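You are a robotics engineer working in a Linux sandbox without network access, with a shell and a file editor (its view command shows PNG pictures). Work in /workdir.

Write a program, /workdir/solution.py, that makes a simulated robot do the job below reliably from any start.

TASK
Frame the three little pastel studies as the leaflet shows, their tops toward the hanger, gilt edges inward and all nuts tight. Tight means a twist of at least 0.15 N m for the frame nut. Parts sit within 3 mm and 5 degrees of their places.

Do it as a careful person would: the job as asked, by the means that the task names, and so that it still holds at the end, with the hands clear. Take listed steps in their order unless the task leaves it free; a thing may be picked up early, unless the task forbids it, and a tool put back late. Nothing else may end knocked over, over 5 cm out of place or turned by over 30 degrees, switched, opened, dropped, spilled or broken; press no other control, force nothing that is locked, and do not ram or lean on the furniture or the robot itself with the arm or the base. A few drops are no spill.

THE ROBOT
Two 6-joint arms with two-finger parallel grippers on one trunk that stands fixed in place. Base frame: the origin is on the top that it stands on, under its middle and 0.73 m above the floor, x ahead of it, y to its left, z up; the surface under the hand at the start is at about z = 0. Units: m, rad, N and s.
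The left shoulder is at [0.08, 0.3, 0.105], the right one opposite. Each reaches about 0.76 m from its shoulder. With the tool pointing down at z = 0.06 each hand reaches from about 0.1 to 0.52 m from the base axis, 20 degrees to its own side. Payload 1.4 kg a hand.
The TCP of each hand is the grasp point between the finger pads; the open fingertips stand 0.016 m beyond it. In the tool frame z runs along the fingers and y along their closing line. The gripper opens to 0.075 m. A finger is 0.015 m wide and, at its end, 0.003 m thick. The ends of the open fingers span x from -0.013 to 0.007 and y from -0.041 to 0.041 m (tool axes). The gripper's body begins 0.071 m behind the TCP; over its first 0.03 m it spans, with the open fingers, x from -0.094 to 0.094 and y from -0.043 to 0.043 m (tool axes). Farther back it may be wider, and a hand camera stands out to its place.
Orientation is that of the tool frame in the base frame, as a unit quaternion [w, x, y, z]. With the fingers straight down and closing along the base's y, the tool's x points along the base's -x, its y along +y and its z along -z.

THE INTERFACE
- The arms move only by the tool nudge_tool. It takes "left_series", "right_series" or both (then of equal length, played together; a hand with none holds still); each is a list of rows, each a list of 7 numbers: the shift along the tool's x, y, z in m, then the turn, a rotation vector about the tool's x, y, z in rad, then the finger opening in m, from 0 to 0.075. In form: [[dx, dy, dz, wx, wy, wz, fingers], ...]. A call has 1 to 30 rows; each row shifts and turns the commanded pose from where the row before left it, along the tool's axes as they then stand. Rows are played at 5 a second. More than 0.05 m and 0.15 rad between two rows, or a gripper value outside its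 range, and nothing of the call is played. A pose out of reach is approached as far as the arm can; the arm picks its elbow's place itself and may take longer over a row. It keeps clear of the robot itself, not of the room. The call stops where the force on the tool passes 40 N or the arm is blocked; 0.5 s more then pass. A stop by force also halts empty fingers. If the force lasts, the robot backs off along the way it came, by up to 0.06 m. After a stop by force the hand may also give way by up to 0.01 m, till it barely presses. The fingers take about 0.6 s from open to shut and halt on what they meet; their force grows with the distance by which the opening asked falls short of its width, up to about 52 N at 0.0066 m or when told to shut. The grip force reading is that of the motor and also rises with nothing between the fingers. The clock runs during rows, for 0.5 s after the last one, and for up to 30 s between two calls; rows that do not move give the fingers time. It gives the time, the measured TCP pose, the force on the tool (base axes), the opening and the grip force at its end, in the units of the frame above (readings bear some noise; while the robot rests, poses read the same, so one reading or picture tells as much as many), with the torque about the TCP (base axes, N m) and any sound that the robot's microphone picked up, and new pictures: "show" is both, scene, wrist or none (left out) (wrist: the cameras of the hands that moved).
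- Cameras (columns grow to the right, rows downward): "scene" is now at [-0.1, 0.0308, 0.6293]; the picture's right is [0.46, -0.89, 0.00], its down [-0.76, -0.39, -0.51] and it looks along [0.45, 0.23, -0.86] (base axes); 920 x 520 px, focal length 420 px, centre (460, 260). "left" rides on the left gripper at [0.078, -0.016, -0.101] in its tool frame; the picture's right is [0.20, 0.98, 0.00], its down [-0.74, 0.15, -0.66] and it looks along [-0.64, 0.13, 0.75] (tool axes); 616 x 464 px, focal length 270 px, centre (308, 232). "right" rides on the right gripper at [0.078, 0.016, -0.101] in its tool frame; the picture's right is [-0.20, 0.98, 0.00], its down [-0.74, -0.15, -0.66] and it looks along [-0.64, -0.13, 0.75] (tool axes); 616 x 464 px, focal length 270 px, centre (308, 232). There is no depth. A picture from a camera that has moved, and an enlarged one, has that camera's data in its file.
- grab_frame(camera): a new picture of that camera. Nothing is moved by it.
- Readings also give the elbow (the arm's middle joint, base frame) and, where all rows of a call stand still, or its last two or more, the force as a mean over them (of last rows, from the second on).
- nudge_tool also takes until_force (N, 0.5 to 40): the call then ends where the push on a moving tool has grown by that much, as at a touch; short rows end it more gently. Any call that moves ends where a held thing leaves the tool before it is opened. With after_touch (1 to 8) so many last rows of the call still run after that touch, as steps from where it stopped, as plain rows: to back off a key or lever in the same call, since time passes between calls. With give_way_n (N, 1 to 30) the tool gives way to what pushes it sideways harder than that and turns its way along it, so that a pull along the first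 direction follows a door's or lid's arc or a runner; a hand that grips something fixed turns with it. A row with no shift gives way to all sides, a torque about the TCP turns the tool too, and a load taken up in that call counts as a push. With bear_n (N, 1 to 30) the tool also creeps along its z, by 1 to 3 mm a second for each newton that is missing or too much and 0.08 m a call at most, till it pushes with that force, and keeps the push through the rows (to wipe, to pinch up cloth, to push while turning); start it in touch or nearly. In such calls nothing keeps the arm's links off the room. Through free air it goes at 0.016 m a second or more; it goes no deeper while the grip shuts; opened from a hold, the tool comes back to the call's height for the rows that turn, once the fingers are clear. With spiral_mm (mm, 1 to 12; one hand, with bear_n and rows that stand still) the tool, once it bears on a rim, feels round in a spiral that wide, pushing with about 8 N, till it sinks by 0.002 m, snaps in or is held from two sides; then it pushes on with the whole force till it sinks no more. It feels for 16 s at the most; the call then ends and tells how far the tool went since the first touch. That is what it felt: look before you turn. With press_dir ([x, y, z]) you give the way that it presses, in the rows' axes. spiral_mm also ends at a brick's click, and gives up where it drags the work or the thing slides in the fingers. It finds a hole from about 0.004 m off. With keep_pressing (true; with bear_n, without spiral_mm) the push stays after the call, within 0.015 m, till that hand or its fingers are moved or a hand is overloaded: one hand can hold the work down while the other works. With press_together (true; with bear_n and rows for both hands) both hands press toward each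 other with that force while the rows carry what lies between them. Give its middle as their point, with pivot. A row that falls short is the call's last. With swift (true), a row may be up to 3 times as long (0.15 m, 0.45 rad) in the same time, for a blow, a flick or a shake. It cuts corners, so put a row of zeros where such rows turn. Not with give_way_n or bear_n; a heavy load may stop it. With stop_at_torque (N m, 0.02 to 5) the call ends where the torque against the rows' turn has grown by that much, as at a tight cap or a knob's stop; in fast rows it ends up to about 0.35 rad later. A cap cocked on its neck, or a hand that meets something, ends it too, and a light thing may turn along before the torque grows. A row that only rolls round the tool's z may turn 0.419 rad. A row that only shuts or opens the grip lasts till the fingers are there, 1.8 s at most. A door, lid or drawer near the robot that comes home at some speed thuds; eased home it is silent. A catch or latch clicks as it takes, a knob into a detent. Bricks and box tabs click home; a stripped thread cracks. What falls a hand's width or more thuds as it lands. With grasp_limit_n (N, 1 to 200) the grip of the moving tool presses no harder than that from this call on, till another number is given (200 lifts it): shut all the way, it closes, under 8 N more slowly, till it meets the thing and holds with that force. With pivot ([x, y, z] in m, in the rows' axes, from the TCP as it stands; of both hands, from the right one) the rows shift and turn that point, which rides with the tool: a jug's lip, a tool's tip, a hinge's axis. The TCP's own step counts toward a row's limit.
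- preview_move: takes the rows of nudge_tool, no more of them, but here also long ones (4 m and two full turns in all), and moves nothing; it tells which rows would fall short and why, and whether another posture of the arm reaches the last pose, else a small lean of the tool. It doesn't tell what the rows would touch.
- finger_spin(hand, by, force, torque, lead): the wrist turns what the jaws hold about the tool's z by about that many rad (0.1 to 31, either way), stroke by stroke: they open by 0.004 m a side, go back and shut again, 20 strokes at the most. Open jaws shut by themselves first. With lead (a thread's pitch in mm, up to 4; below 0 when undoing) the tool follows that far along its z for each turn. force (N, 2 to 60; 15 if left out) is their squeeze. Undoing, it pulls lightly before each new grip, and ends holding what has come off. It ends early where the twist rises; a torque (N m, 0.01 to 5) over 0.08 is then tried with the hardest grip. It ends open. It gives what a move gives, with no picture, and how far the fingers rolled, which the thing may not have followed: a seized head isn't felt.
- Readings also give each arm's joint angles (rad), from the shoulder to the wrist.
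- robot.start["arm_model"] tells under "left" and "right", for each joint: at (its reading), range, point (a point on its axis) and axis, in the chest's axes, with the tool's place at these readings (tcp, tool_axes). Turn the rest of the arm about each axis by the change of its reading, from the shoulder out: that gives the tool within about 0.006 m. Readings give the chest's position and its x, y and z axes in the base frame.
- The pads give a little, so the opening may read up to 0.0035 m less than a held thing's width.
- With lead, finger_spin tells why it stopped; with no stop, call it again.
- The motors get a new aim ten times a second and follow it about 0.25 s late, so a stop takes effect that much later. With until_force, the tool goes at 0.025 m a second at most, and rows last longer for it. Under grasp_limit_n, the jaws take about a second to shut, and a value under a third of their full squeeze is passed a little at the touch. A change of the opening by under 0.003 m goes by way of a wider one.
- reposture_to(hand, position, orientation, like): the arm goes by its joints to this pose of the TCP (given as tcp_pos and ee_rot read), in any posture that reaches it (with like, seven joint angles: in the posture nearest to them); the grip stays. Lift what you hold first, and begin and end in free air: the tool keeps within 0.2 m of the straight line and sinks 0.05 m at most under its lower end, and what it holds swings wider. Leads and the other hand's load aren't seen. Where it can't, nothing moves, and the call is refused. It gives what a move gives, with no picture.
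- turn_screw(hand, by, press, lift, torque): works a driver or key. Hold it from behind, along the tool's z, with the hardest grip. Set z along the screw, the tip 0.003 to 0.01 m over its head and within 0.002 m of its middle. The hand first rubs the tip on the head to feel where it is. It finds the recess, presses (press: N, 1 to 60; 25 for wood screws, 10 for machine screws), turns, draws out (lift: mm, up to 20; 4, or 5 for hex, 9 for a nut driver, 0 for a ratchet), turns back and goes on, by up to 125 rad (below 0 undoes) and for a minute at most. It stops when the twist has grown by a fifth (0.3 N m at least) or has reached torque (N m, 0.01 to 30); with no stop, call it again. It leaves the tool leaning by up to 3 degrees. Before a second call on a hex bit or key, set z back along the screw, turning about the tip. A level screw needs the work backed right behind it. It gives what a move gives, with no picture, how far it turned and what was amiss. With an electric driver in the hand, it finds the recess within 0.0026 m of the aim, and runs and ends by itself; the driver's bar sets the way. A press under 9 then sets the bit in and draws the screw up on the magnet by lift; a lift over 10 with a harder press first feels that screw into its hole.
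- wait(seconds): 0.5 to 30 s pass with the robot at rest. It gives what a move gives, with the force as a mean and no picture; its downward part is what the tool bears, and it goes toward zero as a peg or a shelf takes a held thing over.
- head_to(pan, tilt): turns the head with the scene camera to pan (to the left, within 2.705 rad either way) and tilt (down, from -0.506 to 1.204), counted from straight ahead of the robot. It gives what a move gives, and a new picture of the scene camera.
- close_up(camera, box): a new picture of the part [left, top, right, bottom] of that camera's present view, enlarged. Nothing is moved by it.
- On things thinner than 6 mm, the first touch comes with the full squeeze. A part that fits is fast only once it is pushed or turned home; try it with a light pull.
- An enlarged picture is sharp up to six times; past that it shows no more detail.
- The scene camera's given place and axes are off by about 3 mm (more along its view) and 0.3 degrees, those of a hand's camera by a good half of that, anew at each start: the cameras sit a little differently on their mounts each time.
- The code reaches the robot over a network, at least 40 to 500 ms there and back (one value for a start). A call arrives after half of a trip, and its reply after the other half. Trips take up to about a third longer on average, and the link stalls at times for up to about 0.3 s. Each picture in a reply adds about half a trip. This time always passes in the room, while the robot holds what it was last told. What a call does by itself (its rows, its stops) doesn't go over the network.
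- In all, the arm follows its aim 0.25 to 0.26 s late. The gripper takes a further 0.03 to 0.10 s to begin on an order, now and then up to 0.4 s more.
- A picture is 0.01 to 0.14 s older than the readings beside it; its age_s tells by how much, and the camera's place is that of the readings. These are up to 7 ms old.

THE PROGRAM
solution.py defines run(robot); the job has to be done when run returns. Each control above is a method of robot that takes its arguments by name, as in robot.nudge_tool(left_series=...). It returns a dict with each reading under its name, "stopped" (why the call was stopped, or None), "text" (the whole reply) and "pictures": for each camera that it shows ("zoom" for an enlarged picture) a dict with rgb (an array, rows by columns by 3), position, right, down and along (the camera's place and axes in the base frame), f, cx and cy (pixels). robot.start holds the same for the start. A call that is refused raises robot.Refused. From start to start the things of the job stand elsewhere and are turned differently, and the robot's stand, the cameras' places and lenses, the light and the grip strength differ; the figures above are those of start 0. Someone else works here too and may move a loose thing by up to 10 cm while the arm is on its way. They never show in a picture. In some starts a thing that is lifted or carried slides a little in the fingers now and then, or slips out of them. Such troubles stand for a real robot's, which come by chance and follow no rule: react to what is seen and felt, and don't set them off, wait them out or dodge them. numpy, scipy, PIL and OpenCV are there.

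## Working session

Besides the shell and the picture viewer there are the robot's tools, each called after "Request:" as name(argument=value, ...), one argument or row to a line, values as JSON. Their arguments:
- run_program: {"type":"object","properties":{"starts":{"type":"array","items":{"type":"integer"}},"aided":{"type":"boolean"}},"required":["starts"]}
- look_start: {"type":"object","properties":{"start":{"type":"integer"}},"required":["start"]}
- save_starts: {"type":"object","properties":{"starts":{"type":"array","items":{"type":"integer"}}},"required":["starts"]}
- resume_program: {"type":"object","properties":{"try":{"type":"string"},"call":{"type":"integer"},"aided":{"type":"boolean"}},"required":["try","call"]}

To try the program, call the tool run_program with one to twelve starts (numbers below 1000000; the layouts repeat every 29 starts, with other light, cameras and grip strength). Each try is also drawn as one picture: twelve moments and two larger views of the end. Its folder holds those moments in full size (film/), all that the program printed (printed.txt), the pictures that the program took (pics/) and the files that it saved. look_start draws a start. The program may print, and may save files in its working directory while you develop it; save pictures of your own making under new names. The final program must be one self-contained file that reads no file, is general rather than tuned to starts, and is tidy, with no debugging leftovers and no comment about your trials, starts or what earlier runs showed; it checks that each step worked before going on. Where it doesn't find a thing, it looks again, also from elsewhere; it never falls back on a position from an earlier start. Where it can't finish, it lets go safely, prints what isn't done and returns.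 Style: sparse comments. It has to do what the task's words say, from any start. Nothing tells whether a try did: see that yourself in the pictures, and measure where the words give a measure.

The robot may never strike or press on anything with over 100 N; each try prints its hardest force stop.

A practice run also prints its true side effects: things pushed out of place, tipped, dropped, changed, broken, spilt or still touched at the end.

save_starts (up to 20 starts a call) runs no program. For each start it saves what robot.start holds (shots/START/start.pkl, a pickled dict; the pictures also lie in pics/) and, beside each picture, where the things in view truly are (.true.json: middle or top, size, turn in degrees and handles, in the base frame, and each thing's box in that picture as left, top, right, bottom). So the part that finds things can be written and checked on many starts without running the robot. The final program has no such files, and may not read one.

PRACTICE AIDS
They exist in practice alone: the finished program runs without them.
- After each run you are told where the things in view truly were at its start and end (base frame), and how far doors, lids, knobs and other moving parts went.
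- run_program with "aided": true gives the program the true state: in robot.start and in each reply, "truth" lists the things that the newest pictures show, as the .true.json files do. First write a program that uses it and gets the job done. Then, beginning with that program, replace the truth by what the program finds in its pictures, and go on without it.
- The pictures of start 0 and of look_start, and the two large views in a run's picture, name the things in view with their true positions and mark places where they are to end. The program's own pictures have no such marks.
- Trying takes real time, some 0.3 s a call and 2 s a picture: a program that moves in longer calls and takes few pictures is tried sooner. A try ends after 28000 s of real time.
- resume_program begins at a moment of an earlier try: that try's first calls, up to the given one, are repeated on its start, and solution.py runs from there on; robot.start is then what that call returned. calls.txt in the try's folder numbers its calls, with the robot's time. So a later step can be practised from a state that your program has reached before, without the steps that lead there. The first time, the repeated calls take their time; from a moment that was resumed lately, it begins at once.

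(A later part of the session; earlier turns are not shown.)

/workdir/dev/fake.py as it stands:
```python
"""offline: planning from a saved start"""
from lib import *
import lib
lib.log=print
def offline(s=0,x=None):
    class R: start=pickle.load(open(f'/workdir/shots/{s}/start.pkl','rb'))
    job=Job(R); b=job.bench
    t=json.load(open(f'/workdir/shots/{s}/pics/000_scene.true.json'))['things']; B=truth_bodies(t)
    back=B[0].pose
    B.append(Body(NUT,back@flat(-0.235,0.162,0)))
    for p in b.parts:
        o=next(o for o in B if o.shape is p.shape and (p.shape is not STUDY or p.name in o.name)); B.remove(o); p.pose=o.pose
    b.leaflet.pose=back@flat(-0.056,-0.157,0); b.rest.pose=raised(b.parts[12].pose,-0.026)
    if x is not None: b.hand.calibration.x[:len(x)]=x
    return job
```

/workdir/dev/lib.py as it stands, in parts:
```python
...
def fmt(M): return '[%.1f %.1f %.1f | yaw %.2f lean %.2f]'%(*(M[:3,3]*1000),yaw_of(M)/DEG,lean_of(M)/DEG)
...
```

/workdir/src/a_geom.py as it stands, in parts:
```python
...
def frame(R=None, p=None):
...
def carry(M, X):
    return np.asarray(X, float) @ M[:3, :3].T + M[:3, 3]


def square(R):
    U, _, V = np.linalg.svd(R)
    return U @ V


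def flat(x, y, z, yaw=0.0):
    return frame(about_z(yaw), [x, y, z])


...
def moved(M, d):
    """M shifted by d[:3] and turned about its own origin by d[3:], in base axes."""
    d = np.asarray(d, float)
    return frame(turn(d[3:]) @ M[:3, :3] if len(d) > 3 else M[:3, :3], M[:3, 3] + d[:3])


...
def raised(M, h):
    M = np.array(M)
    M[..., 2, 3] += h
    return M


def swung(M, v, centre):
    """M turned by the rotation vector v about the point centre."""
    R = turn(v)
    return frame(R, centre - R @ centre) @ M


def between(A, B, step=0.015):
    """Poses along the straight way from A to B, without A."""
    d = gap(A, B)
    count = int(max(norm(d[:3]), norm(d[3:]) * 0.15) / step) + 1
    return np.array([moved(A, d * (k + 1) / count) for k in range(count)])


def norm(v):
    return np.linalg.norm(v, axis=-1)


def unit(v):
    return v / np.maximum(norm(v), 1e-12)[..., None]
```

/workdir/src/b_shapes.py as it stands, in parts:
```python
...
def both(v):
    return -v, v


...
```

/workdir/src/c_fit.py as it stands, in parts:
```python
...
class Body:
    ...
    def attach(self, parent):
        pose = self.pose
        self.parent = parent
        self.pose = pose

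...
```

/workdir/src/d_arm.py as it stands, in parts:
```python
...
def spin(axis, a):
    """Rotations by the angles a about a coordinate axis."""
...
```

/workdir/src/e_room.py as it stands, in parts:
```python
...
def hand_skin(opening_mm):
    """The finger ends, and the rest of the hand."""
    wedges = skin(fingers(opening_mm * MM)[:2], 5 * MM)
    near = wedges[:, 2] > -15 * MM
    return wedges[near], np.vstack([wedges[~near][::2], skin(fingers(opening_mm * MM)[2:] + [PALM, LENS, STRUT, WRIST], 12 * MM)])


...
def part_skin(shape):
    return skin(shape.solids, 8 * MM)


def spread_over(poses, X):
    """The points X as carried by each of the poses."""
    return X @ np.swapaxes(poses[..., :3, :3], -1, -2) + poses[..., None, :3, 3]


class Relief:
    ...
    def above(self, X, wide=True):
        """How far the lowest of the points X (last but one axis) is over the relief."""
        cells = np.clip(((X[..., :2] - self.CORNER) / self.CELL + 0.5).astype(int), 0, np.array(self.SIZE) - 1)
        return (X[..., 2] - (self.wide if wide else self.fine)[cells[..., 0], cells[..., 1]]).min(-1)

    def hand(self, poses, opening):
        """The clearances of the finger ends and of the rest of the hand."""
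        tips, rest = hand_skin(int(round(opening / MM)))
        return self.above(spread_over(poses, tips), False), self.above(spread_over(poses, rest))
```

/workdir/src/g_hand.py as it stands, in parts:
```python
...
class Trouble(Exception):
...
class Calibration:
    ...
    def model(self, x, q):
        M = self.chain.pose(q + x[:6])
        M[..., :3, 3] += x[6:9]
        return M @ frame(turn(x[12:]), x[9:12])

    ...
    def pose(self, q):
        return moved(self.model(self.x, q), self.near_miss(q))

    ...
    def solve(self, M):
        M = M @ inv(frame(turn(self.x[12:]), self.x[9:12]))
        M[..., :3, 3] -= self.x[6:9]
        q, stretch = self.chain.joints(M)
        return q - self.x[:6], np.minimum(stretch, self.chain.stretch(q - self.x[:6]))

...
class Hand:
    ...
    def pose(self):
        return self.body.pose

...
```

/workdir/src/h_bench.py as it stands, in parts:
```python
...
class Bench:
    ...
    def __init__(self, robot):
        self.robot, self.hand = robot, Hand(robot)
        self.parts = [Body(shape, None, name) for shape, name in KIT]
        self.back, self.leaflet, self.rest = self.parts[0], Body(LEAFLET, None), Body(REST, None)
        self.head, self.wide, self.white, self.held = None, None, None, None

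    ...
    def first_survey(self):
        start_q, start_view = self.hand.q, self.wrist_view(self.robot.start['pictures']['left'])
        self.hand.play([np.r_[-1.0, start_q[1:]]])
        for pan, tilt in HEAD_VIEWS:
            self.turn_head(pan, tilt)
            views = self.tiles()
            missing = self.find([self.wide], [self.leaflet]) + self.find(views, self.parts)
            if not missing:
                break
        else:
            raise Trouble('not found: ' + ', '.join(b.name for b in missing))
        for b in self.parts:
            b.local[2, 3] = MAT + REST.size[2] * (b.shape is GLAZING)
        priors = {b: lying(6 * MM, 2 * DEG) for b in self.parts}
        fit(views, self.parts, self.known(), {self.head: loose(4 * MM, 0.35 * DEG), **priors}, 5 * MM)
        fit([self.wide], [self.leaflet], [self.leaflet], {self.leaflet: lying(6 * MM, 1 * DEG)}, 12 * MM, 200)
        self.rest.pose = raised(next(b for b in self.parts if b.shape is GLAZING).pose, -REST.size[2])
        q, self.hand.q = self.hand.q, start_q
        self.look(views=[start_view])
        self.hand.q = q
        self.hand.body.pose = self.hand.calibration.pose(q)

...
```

View /tmp/m.png

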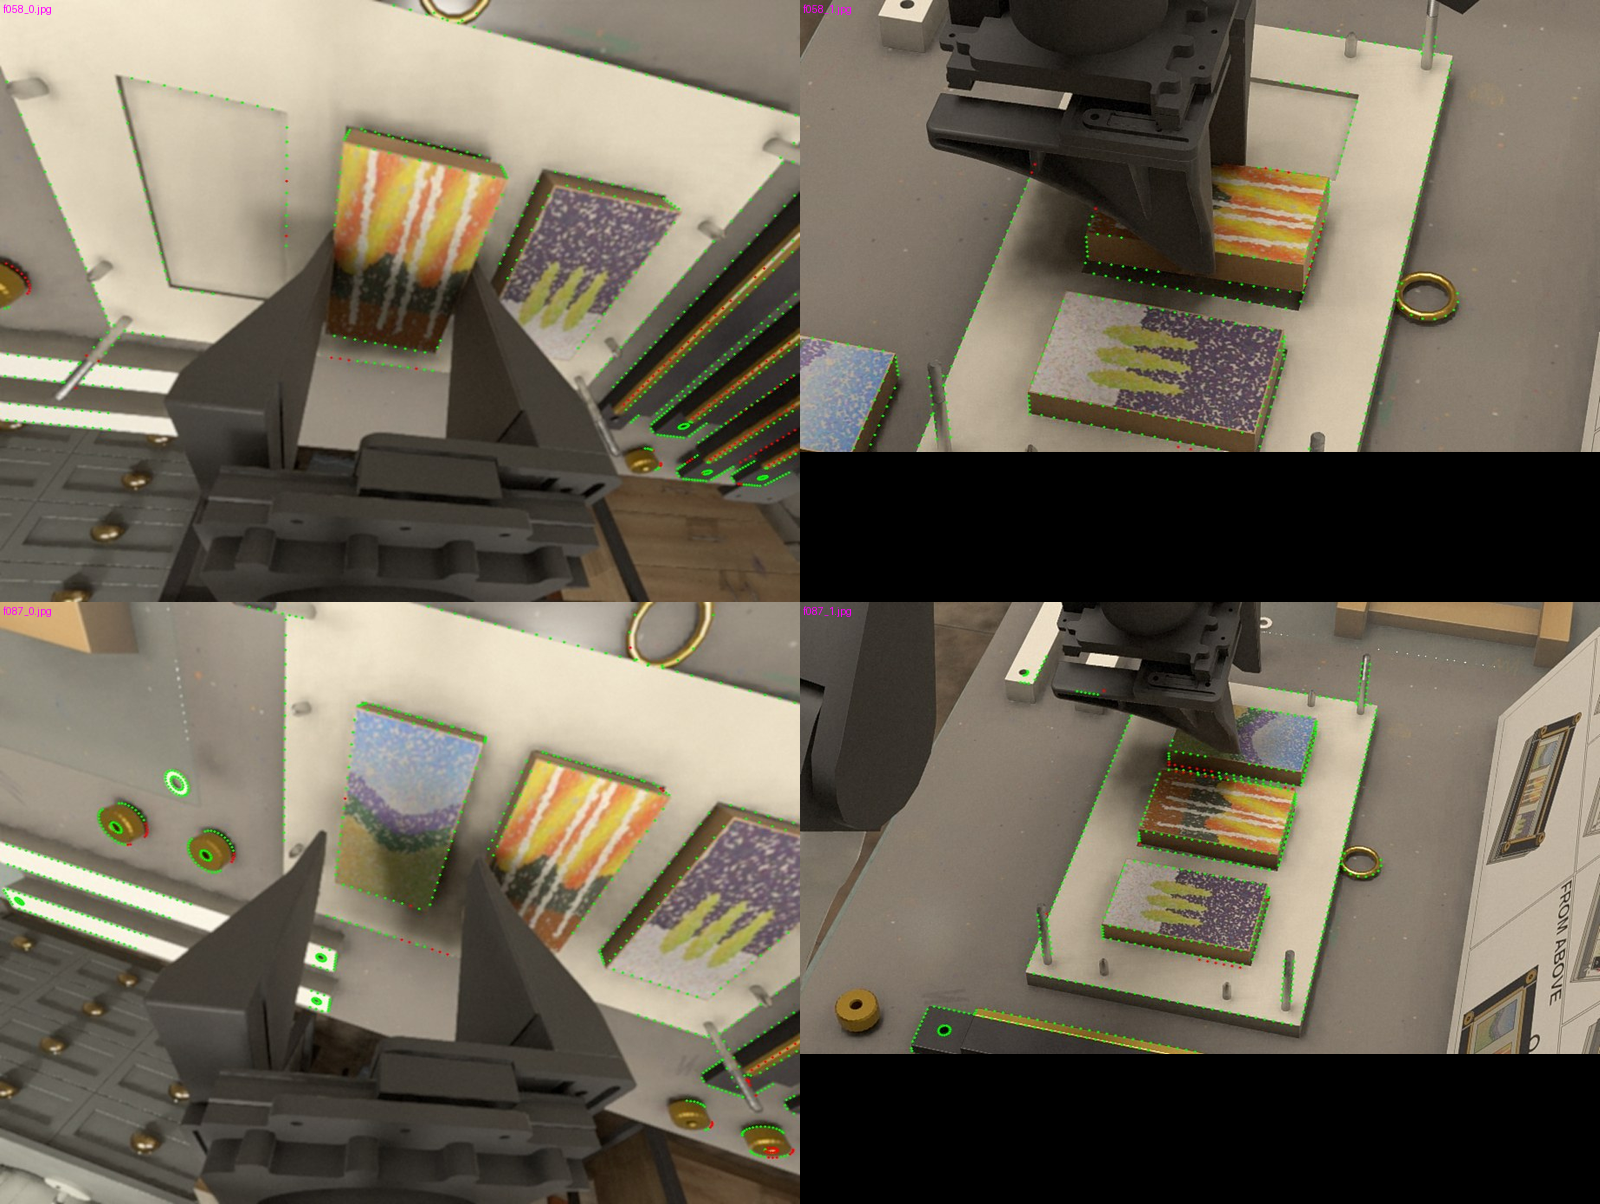

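```bash
cd /workdir; cat > src/i_plan.py <<'EOF'
# ---------------------------------------------------------------- where parts go and how to hold them

DOWN = np.diag([-1.0, 1.0, -1.0])
FINGER_END = np.array([[6, 0, 17], [-3, 0, 17], [-14, 0, 2]]) * MM
PAD = np.array([0, 0, 10 * MM])
BACK_OFF = frame(None, [0, 0, -32 * MM])
BITE, SHEET_TILT, SHEET_HEIGHT = 8 * MM, 4 * DEG, 16 * MM


class Slot:
    """A place on the back. entry is the height over it at which the part first meets its guide."""

    def __init__(self, stage, shape, x, y, z, yaw, entry, name=''):
        self.stage, self.shape, self.name, self.entry = stage, shape, name or shape.name, entry * MM
        turns = (0, 180) if shape in (LONG_SPACER, SHORT_SPACER, GLAZING) else (0,)
        self.poses = np.array([flat(x * MM, y * MM, z * MM, (yaw + t) * DEG) for t in turns])
        self.part = None


def make_slots():
    slots = [Slot(0, STUDY, x, 0, BOARD - POCKET_DEPTH, 0, POCKET_DEPTH, name) for name, x in POCKETS.items()]
    slots += [Slot(1, LONG_SPACER, 0, y, BOARD, 0, STUD_TOP - BOARD) for y in both(68)]
    slots += [Slot(2, SHORT_SPACER, x, 0, BOARD, 90, PIN_TOP - BOARD) for x in both(125)]
    slots += [Slot(3, GLAZING, 0, 0, 30, 0, STUD_TOP - 30)]
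    slots += [Slot(4, LONG_MOULDING, 0, y, 33, 180 * (y > 0), STUD_TOP - 33) for y in both(68)]
    slots += [Slot(5, SHORT_MOULDING, x, 0, 33, np.sign(x) * 90, STUD_TOP - 40) for x in both(125)]
    return slots + [Slot(6, NUT, x, y, 47, 0, STUD_TOP - 47) for x, y in STUDS]


def girth(shape):
    return shape.size[{STUDY: 0, GLAZING: 2}.get(shape, 1)]


def marks_of(shape):
    """The points of a part that have to meet their places."""
    return shape.holes if len(shape.holes) else shape.corners[shape.corners[:, 2] == 0]


def straddle(shape, yaw, along, pitch, roll=0.0):
    """The hand across a part, with the lower finger's end just over the part's underside."""
    R = spin(0, roll) @ spin(1, pitch) @ DOWN
    lowest = (FINGER_END @ R.T)[:, 2].min() - abs(np.sin(roll)) * girth(shape) / 2
    p = np.array([along, 0, 0]) - R @ PAD
    p[2] = (4.5 * MM if shape in (STUDY, NUT) else 3 * MM) - lowest - abs(roll) * 15 * MM
    return flat(0, 0, 0, yaw) @ frame(R, p)


def pinch(yaw, along, slant, flip, tilt):
    """The hand on a long edge of the glazing, tilted about that edge."""
    edge = np.array([along, GLAZING.size[1] / 2, GLAZING.size[2] / 2])
    z, y = np.array([np.sin(slant), -np.cos(slant), 0]), UP * flip
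    return flat(0, 0, 0, yaw) @ swung(frame(np.c_[np.cross(y, z), y, z], edge + BITE * z), [tilt, 0, 0], edge)


class Grips:
    """Hand poses in a part's frame, as it is taken and as it is then held, and what speaks against each."""

    def __init__(self, taken, held, costs):
        self.taken, self.held, self.costs = np.array(taken), np.array(held), np.array(costs)

    def __getitem__(self, some):
        return Grips(self.taken[some], self.held[some], self.costs[some])


@functools.lru_cache(None)
def grips(shape, dragging=False):
    if shape is GLAZING:
        options = np.array(list(itertools.product((0, 180), range(-60, 61, 30), range(-40, 41, 10), both(1), range(15, 36, 5))))
        poses = [[pinch(yaw * DEG, along * MM, slant * DEG, flip, t * DEG) for t in (tilt, 0)]
                 for yaw, along, slant, flip, tilt in options]
        return Grips(*zip(*poses), np.square(options / [1, 40, 50, 1, 30])[:, [1, 2, 4]].sum(1))
    if shape is STUDY:
        options = [(yaw, 0, pitch, roll) for yaw in (90, 270) for pitch in (-10, 0, 10) for roll in range(-12, 13, 3)]
    elif shape is NUT:
        options = [(yaw, 0, pitch, 0) for yaw in range(0, 360, 15) for pitch in (range(-45, 46, 5) if dragging else [0])]
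    else:
        reach = shape.size[0] / MM / 2 - (10 if shape in (LONG_SPACER, SHORT_SPACER) else 37)
        reach = reach if dragging else min(reach, 40)
        options = [(yaw, along, pitch, 0) for yaw in (0, 180) for along in np.linspace(-reach, reach, 11 if dragging else 7)
                   for pitch in range(-45, 46, 5)]
    poses = [straddle(shape, yaw * DEG, along * MM, pitch * DEG, roll * DEG) for yaw, along, pitch, roll in options]
    return Grips(poses, poses, [(along / (150 if dragging else 40)) ** 2 + (pitch / 25) ** 2 + abs(roll) / 8
                                for _, along, pitch, roll in options])


def releases(slot):
    """The poses on the back in which a part may be let go, and what speaks against each."""
    if slot.shape is STUDY:
        angles = np.array([s * a for a in range(4, 33, 4) for s in both(1)])
        corners = [np.array([-np.sign(a), 1, 0]) * STUDY.size / 2 for a in angles]
        tips = [swung(np.eye(4), [-2.5 * DEG, -a * DEG, 0], corner) for a, corner in zip(angles, corners)]
        return slot.poses[0] @ tips, (np.abs(angles) - 4) / 20
    if slot.shape is GLAZING:
        return raised(slot.poses, SHEET_HEIGHT), np.zeros(2)
    return slot.poses, np.zeros(len(slot.poses))


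def tilted(held):
    """How the glazing leans as it goes on the studs: the far edge lower."""
    lean = np.zeros(held.shape) + np.eye(4)
    lean[..., :3, :3] = spin(0, SHEET_TILT * np.sign(held[..., 1, 3]))
    return lean


class Planner:
    def __init__(self, bench):
        self.bench, self.hand = bench, bench.hand
        self.rng = np.random.default_rng(1)

    def strain(self, *poses):
        """0 where the hand reaches all the poses with ease, infinite where it misses one."""
        ease = np.min([self.hand.calibration.ease(M) for M in poses], 0)
        return np.where(ease > 0, 2 * (1 - ease) ** 2, np.inf)

    def fits(self, relief, poses, opening):
        tips, rest = relief.hand(poses, opening)
        return (tips > -0.5 * MM) & (rest > 3 * MM)

    def opening_for(self, relief, pose, shape):
        """The widest sensible opening with which the hand gets to pose, or None."""
        for spare in (18 * MM, 12 * MM, 7 * MM):
            opening = min(girth(shape) + spare, 75 * MM)
            if self.fits(relief, np.array([pose, pose @ BACK_OFF]), opening).all():
                return opening

    def takeable(self, part, dragging=False):
        """The grips that the arm reaches and has room for."""
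        options = grips(part.shape, dragging)
        picks = part.pose @ options.taken
        options = Grips(options.taken, options.held, options.costs + self.strain(picks, picks @ BACK_OFF))
        options = options[np.isfinite(options.costs)]
        if not len(options.costs):
            return options
        relief, picks = self.bench.relief(part), part.pose @ options.taken
        opening = girth(part.shape) + (12 if part.shape is GLAZING else 7) * MM
        return options[self.fits(relief, picks, opening) & self.fits(relief, picks @ BACK_OFF, opening)]

    def placings(self, slot, options, backs):
        """For each pose of the back, each release and each grip: the hand's pose and its cost."""
        places, costs = releases(slot)
        held = tilted(options.held) @ options.held if slot.shape is GLAZING else options.held
        hands = backs[:, None, None] @ (places[:, None] @ held)
        rise = slot.entry + 12 * MM - SHEET_HEIGHT * (slot.shape is GLAZING)
        return hands, self.strain(hands, raised(hands, rise)) + options.costs + costs[:, None]

    def placing(self, slot, part):
        """The best way to bring part to slot: cost, grip and the release on the back; or None."""
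        options = self.takeable(part)
        if not len(options.costs):
            return None
        hands, costs = (v[0] for v in self.placings(slot, options, self.bench.back.pose[None]))
        order = np.argsort(costs, axis=None)[:min(60, np.isfinite(costs).sum())]
        relief = self.bench.relief(part) if len(order) else None
        for r, g in zip(*np.unravel_index(order, costs.shape)):
            if self.fits(relief, hands[r, g], girth(part.shape) + 6 * MM):
                return costs[r, g], options[g], releases(slot)[0][r]

    def slide_for(self, load, handles, worth, check=None):
        """How to slide load to where worth(poses) is higher: the part to hold, the grip and the end pose; or None."""
        relief, start = self.bench.relief(load), load.pose
        sole = np.unique((part_skin(load.shape) * [1, 1, 0] / (4 * MM)).round(), axis=0) * 4 * MM + 3 * MM * UP
        steps = self.rng.uniform(-1, 1, (6000, 3)) * [0.35, 0.2, 2.0] * self.rng.uniform(0, 1, (6000, 3)) ** 1.5
        ends = np.array([moved(start, [x, y, 0, 0, 0, a * (load.shape is not NUT)]) for x, y, a in steps])
        low, high = self.bench.area
        ends = ends[((ends[:, :2, 3] > low) & (ends[:, :2, 3] < high)).all(1)]
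        ends = ends[relief.above(spread_over(ends, sole)) > 0][:700]
        effort = np.array([norm(gap(start, M) * [1, 1, 0, 0, 0, load.shape.size[0] / 2]) for M in ends])
        gains = worth(ends) - worth(start[None])[0] - effort
        choices = [(part, self.takeable(part, True)) for part in handles]
        best, tried = (0, None), 0
        for k in np.argsort(-gains):
            if gains[k] <= best[0] or tried > 25:
                break
            way = between(start, ends[k], 6 * MM)
            if relief.above(spread_over(way, sole), False).min() < 0:
                continue
            cost, part, grip = min((self.handle_for(load, part, options, way, relief) for part, options in choices),
                                   key=lambda r: r[0])
            if gains[k] - 0.05 * cost > best[0]:
                tried += 1
                gain = gains[k] - 0.05 * cost - (check(ends[k]) if check else 0)
                best = max(best, (gain, (part, grip, ends[k])), key=lambda r: r[0])
        return best[1]

    def handle_for(self, load, part, options, way, relief):
        """The best grip on part to lead load along way; one that has to twist little is better."""
        hands = way[::-4, None] @ (inv(load.pose) @ part.pose @ options.held)
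        d, spread = gap(load.pose, way[-1]), norm(load.shape.size[:2]) / 3.6
        arms = hands[..., :3, 3] - way[::-4, None, :3, 3]
        twist = (spread ** 2 * d[5] - np.cross(arms, d[:3])[..., 2]) / np.hypot(norm(d[:3]), spread * d[5])
        costs = options.costs + self.strain(hands).max(0) + (np.abs(twist).max(0) / 0.06) ** 2
        for g in np.argsort(costs)[:min(12, np.isfinite(costs).sum())]:
            if self.fits(relief, hands[:, g], girth(part.shape) + 7 * MM).all():
                return costs[g], part, options[g]
        return np.inf, None, None

    def fetching(self, part, slots):
        """A slide that brings part to where it can be taken up for one of the slots."""
        options = grips(part.shape)
        costs = np.min([self.placings(slot, options, self.bench.back.pose[None])[1][0].min(0) for slot in slots], 0)
        options = Grips(options.taken, options.held, costs) if np.isfinite(costs).any() else options
        options = options[np.argsort(options.costs)[:40]]

        def worth(poses):
            picks = poses[:, None] @ options.taken
            cost = (self.strain(picks, picks @ BACK_OFF) + options.costs).min(1)
            far = norm(poses[:, :2, 3] - self.hand.chain.foot[:2])
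            return np.where(np.isfinite(cost), 3 - 0.2 * np.minimum(cost, 8), -3 * np.abs(far - 0.35))

        return self.slide_for(part, [part], worth)

    def shifting(self, slots, loose, handles):
        """A slide of the back after which as many of the slots as may be can be filled, in their order."""
        bench, start = self.bench, self.bench.back.pose
        parts = {slot: [p for p in loose if p.name == slot.name] for slot in slots}
        options = {part: self.takeable(part) for part in loose}

        def tally(cost_of):
            worth, alive = 0, True
            for _, group in itertools.groupby(slots, lambda slot: slot.stage):
                costs = np.array([cost_of(slot) for slot in group])
                worth = worth + (alive * np.isfinite(costs) * (1 - 0.08 * np.minimum(costs, 8))).sum(0)
                alive = alive & np.isfinite(costs).all(0)
                if not np.any(alive):
                    break
            return worth

        def worth(backs):
            def cost_of(slot):
                some = max((options[p] for p in parts[slot]), key=lambda o: len(o.costs))
                some = some if len(some.costs) else grips(slot.shape)
                return self.placings(slot, some[np.argsort(some.costs)[:100]], backs)[1].min((1, 2))
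            return tally(cost_of)

        def shortfall(back):
            bench.back.pose = back
            exact = tally(lambda slot: min([np.inf] + [way[0] for p in parts[slot] for way in [self.placing(slot, p)] if way]))
            bench.back.pose = start
            return max(worth(back[None])[0] - exact, 0)

        return self.slide_for(bench.back, handles, worth, shortfall)

    def lifted(self, q, height):
        """The angles nearest to q that have the hand at least that high."""
        calibration, chain = self.hand.calibration, self.hand.chain
        M = calibration.model(calibration.x, q)
        M[2, 3] = max(M[2, 3], height)
        for _ in range(6):
            q, stretch = calibration.solve(M)
            M[:2, 3] -= unit(M[:2, 3] - chain.foot[:2]) * max(8 * MM - stretch, 0)
        return np.clip(q, chain.low + 2 * DEG, chain.high - 2 * DEG)

    def headroom(self, relief, a, b, opening, load, wide):
        """The least clearance of hand and load between the angles a and b."""
        calibration = self.hand.calibration
        poses = calibration.model(calibration.x, np.linspace(a, b, int(norm(b - a) / 0.035) + 2))
        tips, rest = hand_skin(int(round(opening / MM)))
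        near = tips if load is None else np.vstack([tips, carry(load.local, part_skin(load.shape))])
        return min(relief.above(spread_over(poses, near), wide).min(), relief.above(spread_over(poses, rest)).min())

    def route(self, goal, opening):
        """Joint angles that lead over everything to the angles goal, as low as is safe."""
        load, start = self.bench.held, self.hand.q
        relief, best = self.bench.relief(load), (-np.inf, None)
        middle = self.hand.calibration.solve(frame(DOWN, self.hand.chain.foot + [0.28, -0.03, 0]))[0]
        middle[5] = (start[5] + goal[5]) / 2
        for detour in ([], [middle]):
            for height in np.arange(0.04, 0.2, 0.012):
                path = [start] + [self.lifted(q, height) for q in [start] + detour + [goal]] + [goal]
                ends = min(self.headroom(relief, a, b, opening, load, False) for a, b in (path[:2], path[-2:]))
                room = min(self.headroom(relief, a, b, opening, load, True) for a, b in zip(path[1:-2], path[2:-1]))
                room = min(room - 10 * MM, ends + 1 * MM)
                if room > 0:
                    return path[1:]
                best = max(best, (room, path[1:]), key=lambda r: r[0])
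        if best[0] < -12 * MM:
            raise Trouble('no free way')
        return best[1]
EOF
python3 - <<'EOF'
import re
s=open('/workdir/src/h_bench.py').read()
s=s.replace("self.head, self.wide, self.white, self.held = None, None, None, None","self.head = self.wide = self.white = self.held = self.area = None")
s=s.replace("""        q, self.hand.q = self.hand.q, start_q
""","""        middles = np.array([b.pose[:2, 3] for b in self.parts])
        self.area = middles.min(0) - 5 * MM, middles.max(0) + 5 * MM
        q, self.hand.q = self.hand.q, start_q
""")
open('/workdir/src/h_bench.py','w').write(s)
s=open('/workdir/dev/fake.py').read()
s=s.replace("    if x is not None","    m=np.array([p.pose[:2,3] for p in b.parts]); b.area=m.min(0)-0.005,m.max(0)+0.005\n    if x is not None")
open('/workdir/dev/fake.py','w').write(s)
EOF
cat > dev/t_plan.py <<'EOF'
from fake import *
import sys
job=offline(int(sys.argv[1]), eval(sys.argv[2]) if len(sys.argv)>2 else None); b=job.bench; plan=job.plan
for it in range(30):
    t0=time.time()
    slots=[s for s in job.slots if not s.part]
    if not slots: break
    loose=[p for p in b.parts[1:] if not any(s.part is p for s in job.slots)]
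    now=[s for s in slots if s.stage==slots[0].stage]
    ways=[(w,s,p) for s in now for p in loose if p.name==s.name for w in [plan.placing(s,p)] if w]
    if ways:
        (c,g,pl),s,p=min(ways,key=lambda r:r[0][0])
        p.pose=b.back.pose@min(s.poses,key=lambda M:norm(gap(M,pl))); p.attach(b.back); s.part=p
        print('place',s.name,fmt(s.poses[0]),'cost %.2f'%c,'grip',fmt(g.taken),'%.1fs'%(time.time()-t0)); continue
    far=[p for p in loose if p.name in [s.name for s in now] and not len(plan.takeable(p).costs)]
    w=None
    for p in far:
        w=plan.fetching(p,[s for s in now if s.name==p.name])
        if w: load=p; break
    if not w:
        handles=[s.part for s in job.slots if s.part and s.shape in (LONG_SPACER,LONG_MOULDING,SHORT_MOULDING)]
        w=plan.shifting(slots,loose,handles); load=b.back
    if not w: print('stuck',[s.name for s in now]); break
    print('slide',load.name,fmt(load.pose),'->',fmt(w[2]),'by',w[0].name,fmt(w[0].local),fmt(w[1].taken),'%.1fs'%(time.time()-t0))
    load.pose=w[2]
EOF
cd dev; python3 t_plan.py 0
```

```text
place pear [-74.0 0.0 9.0 | yaw 0.00 lean 0.00] cost 0.00 grip [0.0 0.0 21.5 | yaw 0.00 lean 180.00] 0.2s
place hill [74.0 0.0 9.0 | yaw 0.00 lean 0.00] cost 0.40 grip [0.0 0.0 21.5 | yaw 0.00 lean 180.00] 0.0s
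place birch [0.0 0.0 9.0 | yaw 0.00 lean 0.00] cost 0.69 grip [-0.5 0.0 22.1 | yaw -90.00 lean 177.00] 0.0s
place long spacer [0.0 -68.0 12.0 | yaw 0.00 lean 0.00] cost 3.77 grip [33.7 -0.0 19.3 | yaw 180.00 lean 135.00] 0.2s
place long spacer [0.0 68.0 12.0 | yaw 0.00 lean 0.00] cost 3.84 grip [33.7 -0.0 19.3 | yaw 180.00 lean 135.00] 0.0s
place short spacer [-125.0 0.0 12.0 | yaw 90.00 lean 0.00] cost 0.00 grip [0.0 0.0 20.0 | yaw 0.00 lean 180.00] 0.1s
slide back [500.8 157.5 9.0 | yaw 1.00 lean 0.00] -> [504.2 261.2 9.0 | yaw -59.33 lean 0.00] by long spacer [0.0 -68.0 12.0 | yaw 180.00 lean 0.00] [51.7 -0.0 20.8 | yaw 180.00 lean 170.00] 3.6s
place short spacer [125.0 0.0 12.0 | yaw 90.00 lean 0.00] cost 1.51 grip [-5.0 0.0 20.7 | yaw 0.00 lean 150.00] 0.0s
place glazing [0.0 0.0 30.0 | yaw 0.00 lean 0.00] cost 3.29 grip [-61.4 -71.2 -2.4 | yaw -162.77 lean 119.50] 0.0s
place long moulding [0.0 -68.0 33.0 | yaw 0.00 lean 0.00] cost 0.11 grip [-0.9 0.0 20.5 | yaw 0.00 lean 175.00] 0.1s
place long moulding [0.0 68.0 33.0 | yaw 180.00 lean 0.00] cost 1.23 grip [15.9 0.0 20.2 | yaw 0.00 lean 165.00] 0.0s
place short moulding [-125.0 0.0 33.0 | yaw -90.00 lean 0.00] cost 0.04 grip [0.9 -0.0 20.5 | yaw 180.00 lean 175.00] 0.1s
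place short moulding [125.0 0.0 33.0 | yaw 90.00 lean 0.00] cost 3.13 grip [20.9 0.0 20.4 | yaw 0.00 lean 145.00] 0.0s
place nut [-125.0 -68.0 47.0 | yaw 0.00 lean 0.00] cost 0.00 grip [0.0 0.0 21.5 | yaw 0.00 lean 180.00] 0.1s
place nut [-125.0 68.0 47.0 | yaw 0.00 lean 0.00] cost 1.20 grip [0.0 0.0 21.5 | yaw 0.00 lean 180.00] 0.0s
stuck ['nut', 'nut']
```

```bash
cd /workdir; python3 - <<'EOF'
s=open('/workdir/src/h_bench.py').read()
s=s.replace("""        middles = np.array([b.pose[:2, 3] for b in self.parts])
        self.area = middles.min(0) - 5 * MM, middles.max(0) + 5 * MM
""","""        corners = np.vstack([carry(b.pose, b.shape.corners) for b in self.parts])[:, :2]
        self.area = corners.min(0) - 10 * MM, corners.max(0) + 10 * MM
""")
open('/workdir/src/h_bench.py','w').write(s)
s=open('/workdir/dev/fake.py').read()
s=s.replace("m=np.array([p.pose[:2,3] for p in b.parts]); b.area=m.min(0)-0.005,m.max(0)+0.005","m=np.vstack([carry(p.pose,p.shape.corners) for p in b.parts])[:,:2]; b.area=m.min(0)-0.01,m.max(0)+0.01")
open('/workdir/dev/fake.py','w').write(s)
s=open('/workdir/src/i_plan.py').read()
s=s.replace("""        ends = ends[((ends[:, :2, 3] > low) & (ends[:, :2, 3] < high)).all(1)]
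""","""        corners = spread_over(ends, load.shape.corners)[..., :2]
        ends = ends[((corners > low) & (corners < high)).all((1, 2))]
""")
open('/workdir/src/i_plan.py','w').write(s)
EOF
cd dev; python3 t_plan.py 0; python3 - <<'EOF'
from fake import *
job=offline(0); b=job.bench; plan=job.plan
for p in b.parts[-4:]:
    o=plan.takeable(p,True); print(fmt(p.pose),len(o.costs),[(fmt(m),round(c,1)) for m,c in zip(o.taken[:3],o.costs)])
cal=b.hand.calibration
for pitch in range(20,76,5):
    for yaw in (0,90,110):
        rs=np.arange(0.3,0.8,0.002)
        R=spin(1,-pitch*DEG)@spin(2,yaw*DEG)@DOWN
        M=np.array([frame(R,[0.06+r,0.3,0.024]) for r in rs])
        q,st=cal.solve(M); ok=(b.hand.chain.room(q)>2*DEG)&(st>0.002)
        print(pitch,yaw,'rmax %.3f'%(rs[ok].max() if ok.any() else 0),'low %.3f'%(carry(M[0],hand_skin(30)[1])[:,2].min()),end=' | ')
    print()
EOF
```

```text
place pear [-74.0 0.0 9.0 | yaw 0.00 lean 0.00] cost 0.00 grip [0.0 0.0 21.5 | yaw 0.00 lean 180.00] 0.2s
place hill [74.0 0.0 9.0 | yaw 0.00 lean 0.00] cost 0.40 grip [0.0 0.0 21.5 | yaw 0.00 lean 180.00] 0.0s
place birch [0.0 0.0 9.0 | yaw 0.00 lean 0.00] cost 0.69 grip [-0.5 0.0 22.1 | yaw -90.00 lean 177.00] 0.0s
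place long spacer [0.0 -68.0 12.0 | yaw 0.00 lean 0.00] cost 3.77 grip [33.7 -0.0 19.3 | yaw 180.00 lean 135.00] 0.2s
place long spacer [0.0 68.0 12.0 | yaw 0.00 lean 0.00] cost 3.84 grip [33.7 -0.0 19.3 | yaw 180.00 lean 135.00] 0.0s
place short spacer [-125.0 0.0 12.0 | yaw 90.00 lean 0.00] cost 0.00 grip [0.0 0.0 20.0 | yaw 0.00 lean 180.00] 0.1s
slide back [500.8 157.5 9.0 | yaw 1.00 lean 0.00] -> [498.1 177.3 9.0 | yaw 46.04 lean 0.00] by long spacer [0.0 68.0 12.0 | yaw 180.00 lean 0.00] [-23.3 0.0 20.8 | yaw 180.00 lean 170.00] 3.8s
place short spacer [125.0 0.0 12.0 | yaw 90.00 lean 0.00] cost 1.14 grip [-17.6 0.0 20.9 | yaw 0.00 lean 155.00] 0.0s
place glazing [0.0 0.0 30.0 | yaw 0.00 lean 0.00] cost 1.40 grip [1.4 -71.5 -3.0 | yaw -19.08 lean 124.39] 0.0s
place long moulding [0.0 68.0 33.0 | yaw 180.00 lean 0.00] cost 0.98 grip [15.9 0.0 20.2 | yaw 0.00 lean 165.00] 0.1s
place long moulding [0.0 -68.0 33.0 | yaw 0.00 lean 0.00] cost 1.37 grip [-17.6 0.0 19.7 | yaw 180.00 lean 155.00] 0.0s
place short moulding [-125.0 0.0 33.0 | yaw -90.00 lean 0.00] cost 0.16 grip [-1.7 0.0 20.8 | yaw 0.00 lean 170.00] 0.1s
slide back [498.1 177.3 9.0 | yaw 46.04 lean 0.00] -> [330.4 176.5 9.0 | yaw 48.76 lean 0.00] by long moulding [-0.0 68.0 33.0 | yaw 180.00 lean 0.00] [41.7 -0.0 20.5 | yaw 180.00 lean 175.00] 1.0s
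place short moulding [125.0 0.0 33.0 | yaw 90.00 lean 0.00] cost 0.60 grip [0.9 -0.0 20.5 | yaw 180.00 lean 175.00] 0.0s
place nut [-125.0 -68.0 47.0 | yaw 0.00 lean 0.00] cost 0.00 grip [0.0 0.0 21.5 | yaw 0.00 lean 180.00] 0.1s
slide nut [686.0 220.0 9.0 | yaw -179.00 lean 0.00] -> [508.8 309.8 9.0 | yaw -179.00 lean 0.00] by nut [686.0 220.0 9.0 | yaw -179.00 lean 0.00] [6.1 -3.5 20.8 | yaw 150.00 lean 135.00] 0.5s
place nut [-125.0 68.0 47.0 | yaw 0.00 lean 0.00] cost 0.02 grip [0.0 0.0 21.5 | yaw 0.00 lean 180.00] 0.0s
stuck ['nut', 'nut']
[746.0 221.0 9.0 | yaw -179.00 lean 0.00] 0 []
[686.0 220.0 9.0 | yaw -179.00 lean 0.00] 2 [('[6.2 -1.7 21.4 | yaw 165.00 lean 140.00]', np.float64(3.4)), ('[6.4 -0.0 21.4 | yaw 180.00 lean 140.00]', np.float64(3.5))]
[319.0 315.0 9.0 | yaw -179.00 lean 0.00] 238 [('[3.5 3.5 20.7 | yaw 45.00 lean 150.00]', np.float64(2.7)), ('[4.1 4.1 20.1 | yaw 45.00 lean 145.00]', np.float64(2.6)), ('[0.0 0.0 21.5 | yaw 0.00 lean 180.00]', np.float64(1.3))]
[263.0 315.4 9.0 | yaw 1.00 lean 0.00] 257 [('[-4.2 0.0 22.4 | yaw 0.00 lean 155.00]', np.float64(1.0)), ('[-3.4 0.0 22.5 | yaw 0.00 lean 160.00]', np.float64(0.6)), ('[-2.6 0.0 22.5 | yaw 0.00 lean 165.00]', np.float64(0.4))]
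20 0 rmax 0.548 low 0.037 | 20 90 rmax 0.594 low 0.030 | 20 110 rmax 0.608 low 0.029 | 
25 0 rmax 0.572 low 0.036 | 25 90 rmax 0.614 low 0.027 | 25 110 rmax 0.630 low 0.025 | 
30 0 rmax 0.594 low 0.035 | 30 90 rmax 0.636 low 0.024 | 30 110 rmax 0.652 low 0.022 | 
35 0 rmax 0.616 low 0.033 | 35 90 rmax 0.656 low 0.021 | 35 110 rmax 0.670 low 0.019 | 
40 0 rmax 0.638 low 0.032 | 40 90 rmax 0.676 low 0.018 | 40 110 rmax 0.690 low 0.016 | 
45 0 rmax 0.658 low 0.022 | 45 90 rmax 0.694 low 0.015 | 45 110 rmax 0.706 low 0.013 | 
50 0 rmax 0.678 low 0.011 | 50 90 rmax 0.710 low 0.012 | 50 110 rmax 0.722 low 0.010 | 
55 0 rmax 0.696 low -0.002 | 55 90 rmax 0.726 low 0.010 | 55 110 rmax 0.736 low 0.004 | 
60 0 rmax 0.714 low -0.015 | 60 90 rmax 0.738 low 0.007 | 60 110 rmax 0.746 low -0.005 | 
65 0 rmax 0.730 low -0.028 | 65 90 rmax 0.750 low 0.005 | 65 110 rmax 0.756 low -0.012 | 
70 0 rmax 0.742 low -0.040 | 70 90 rmax 0.758 low 0.002 | 70 110 rmax 0.762 low -0.020 | 
75 0 rmax 0.754 low -0.051 | 75 90 rmax 0.764 low -0.002 | 75 110 rmax 0.766 low -0.028 | 
```

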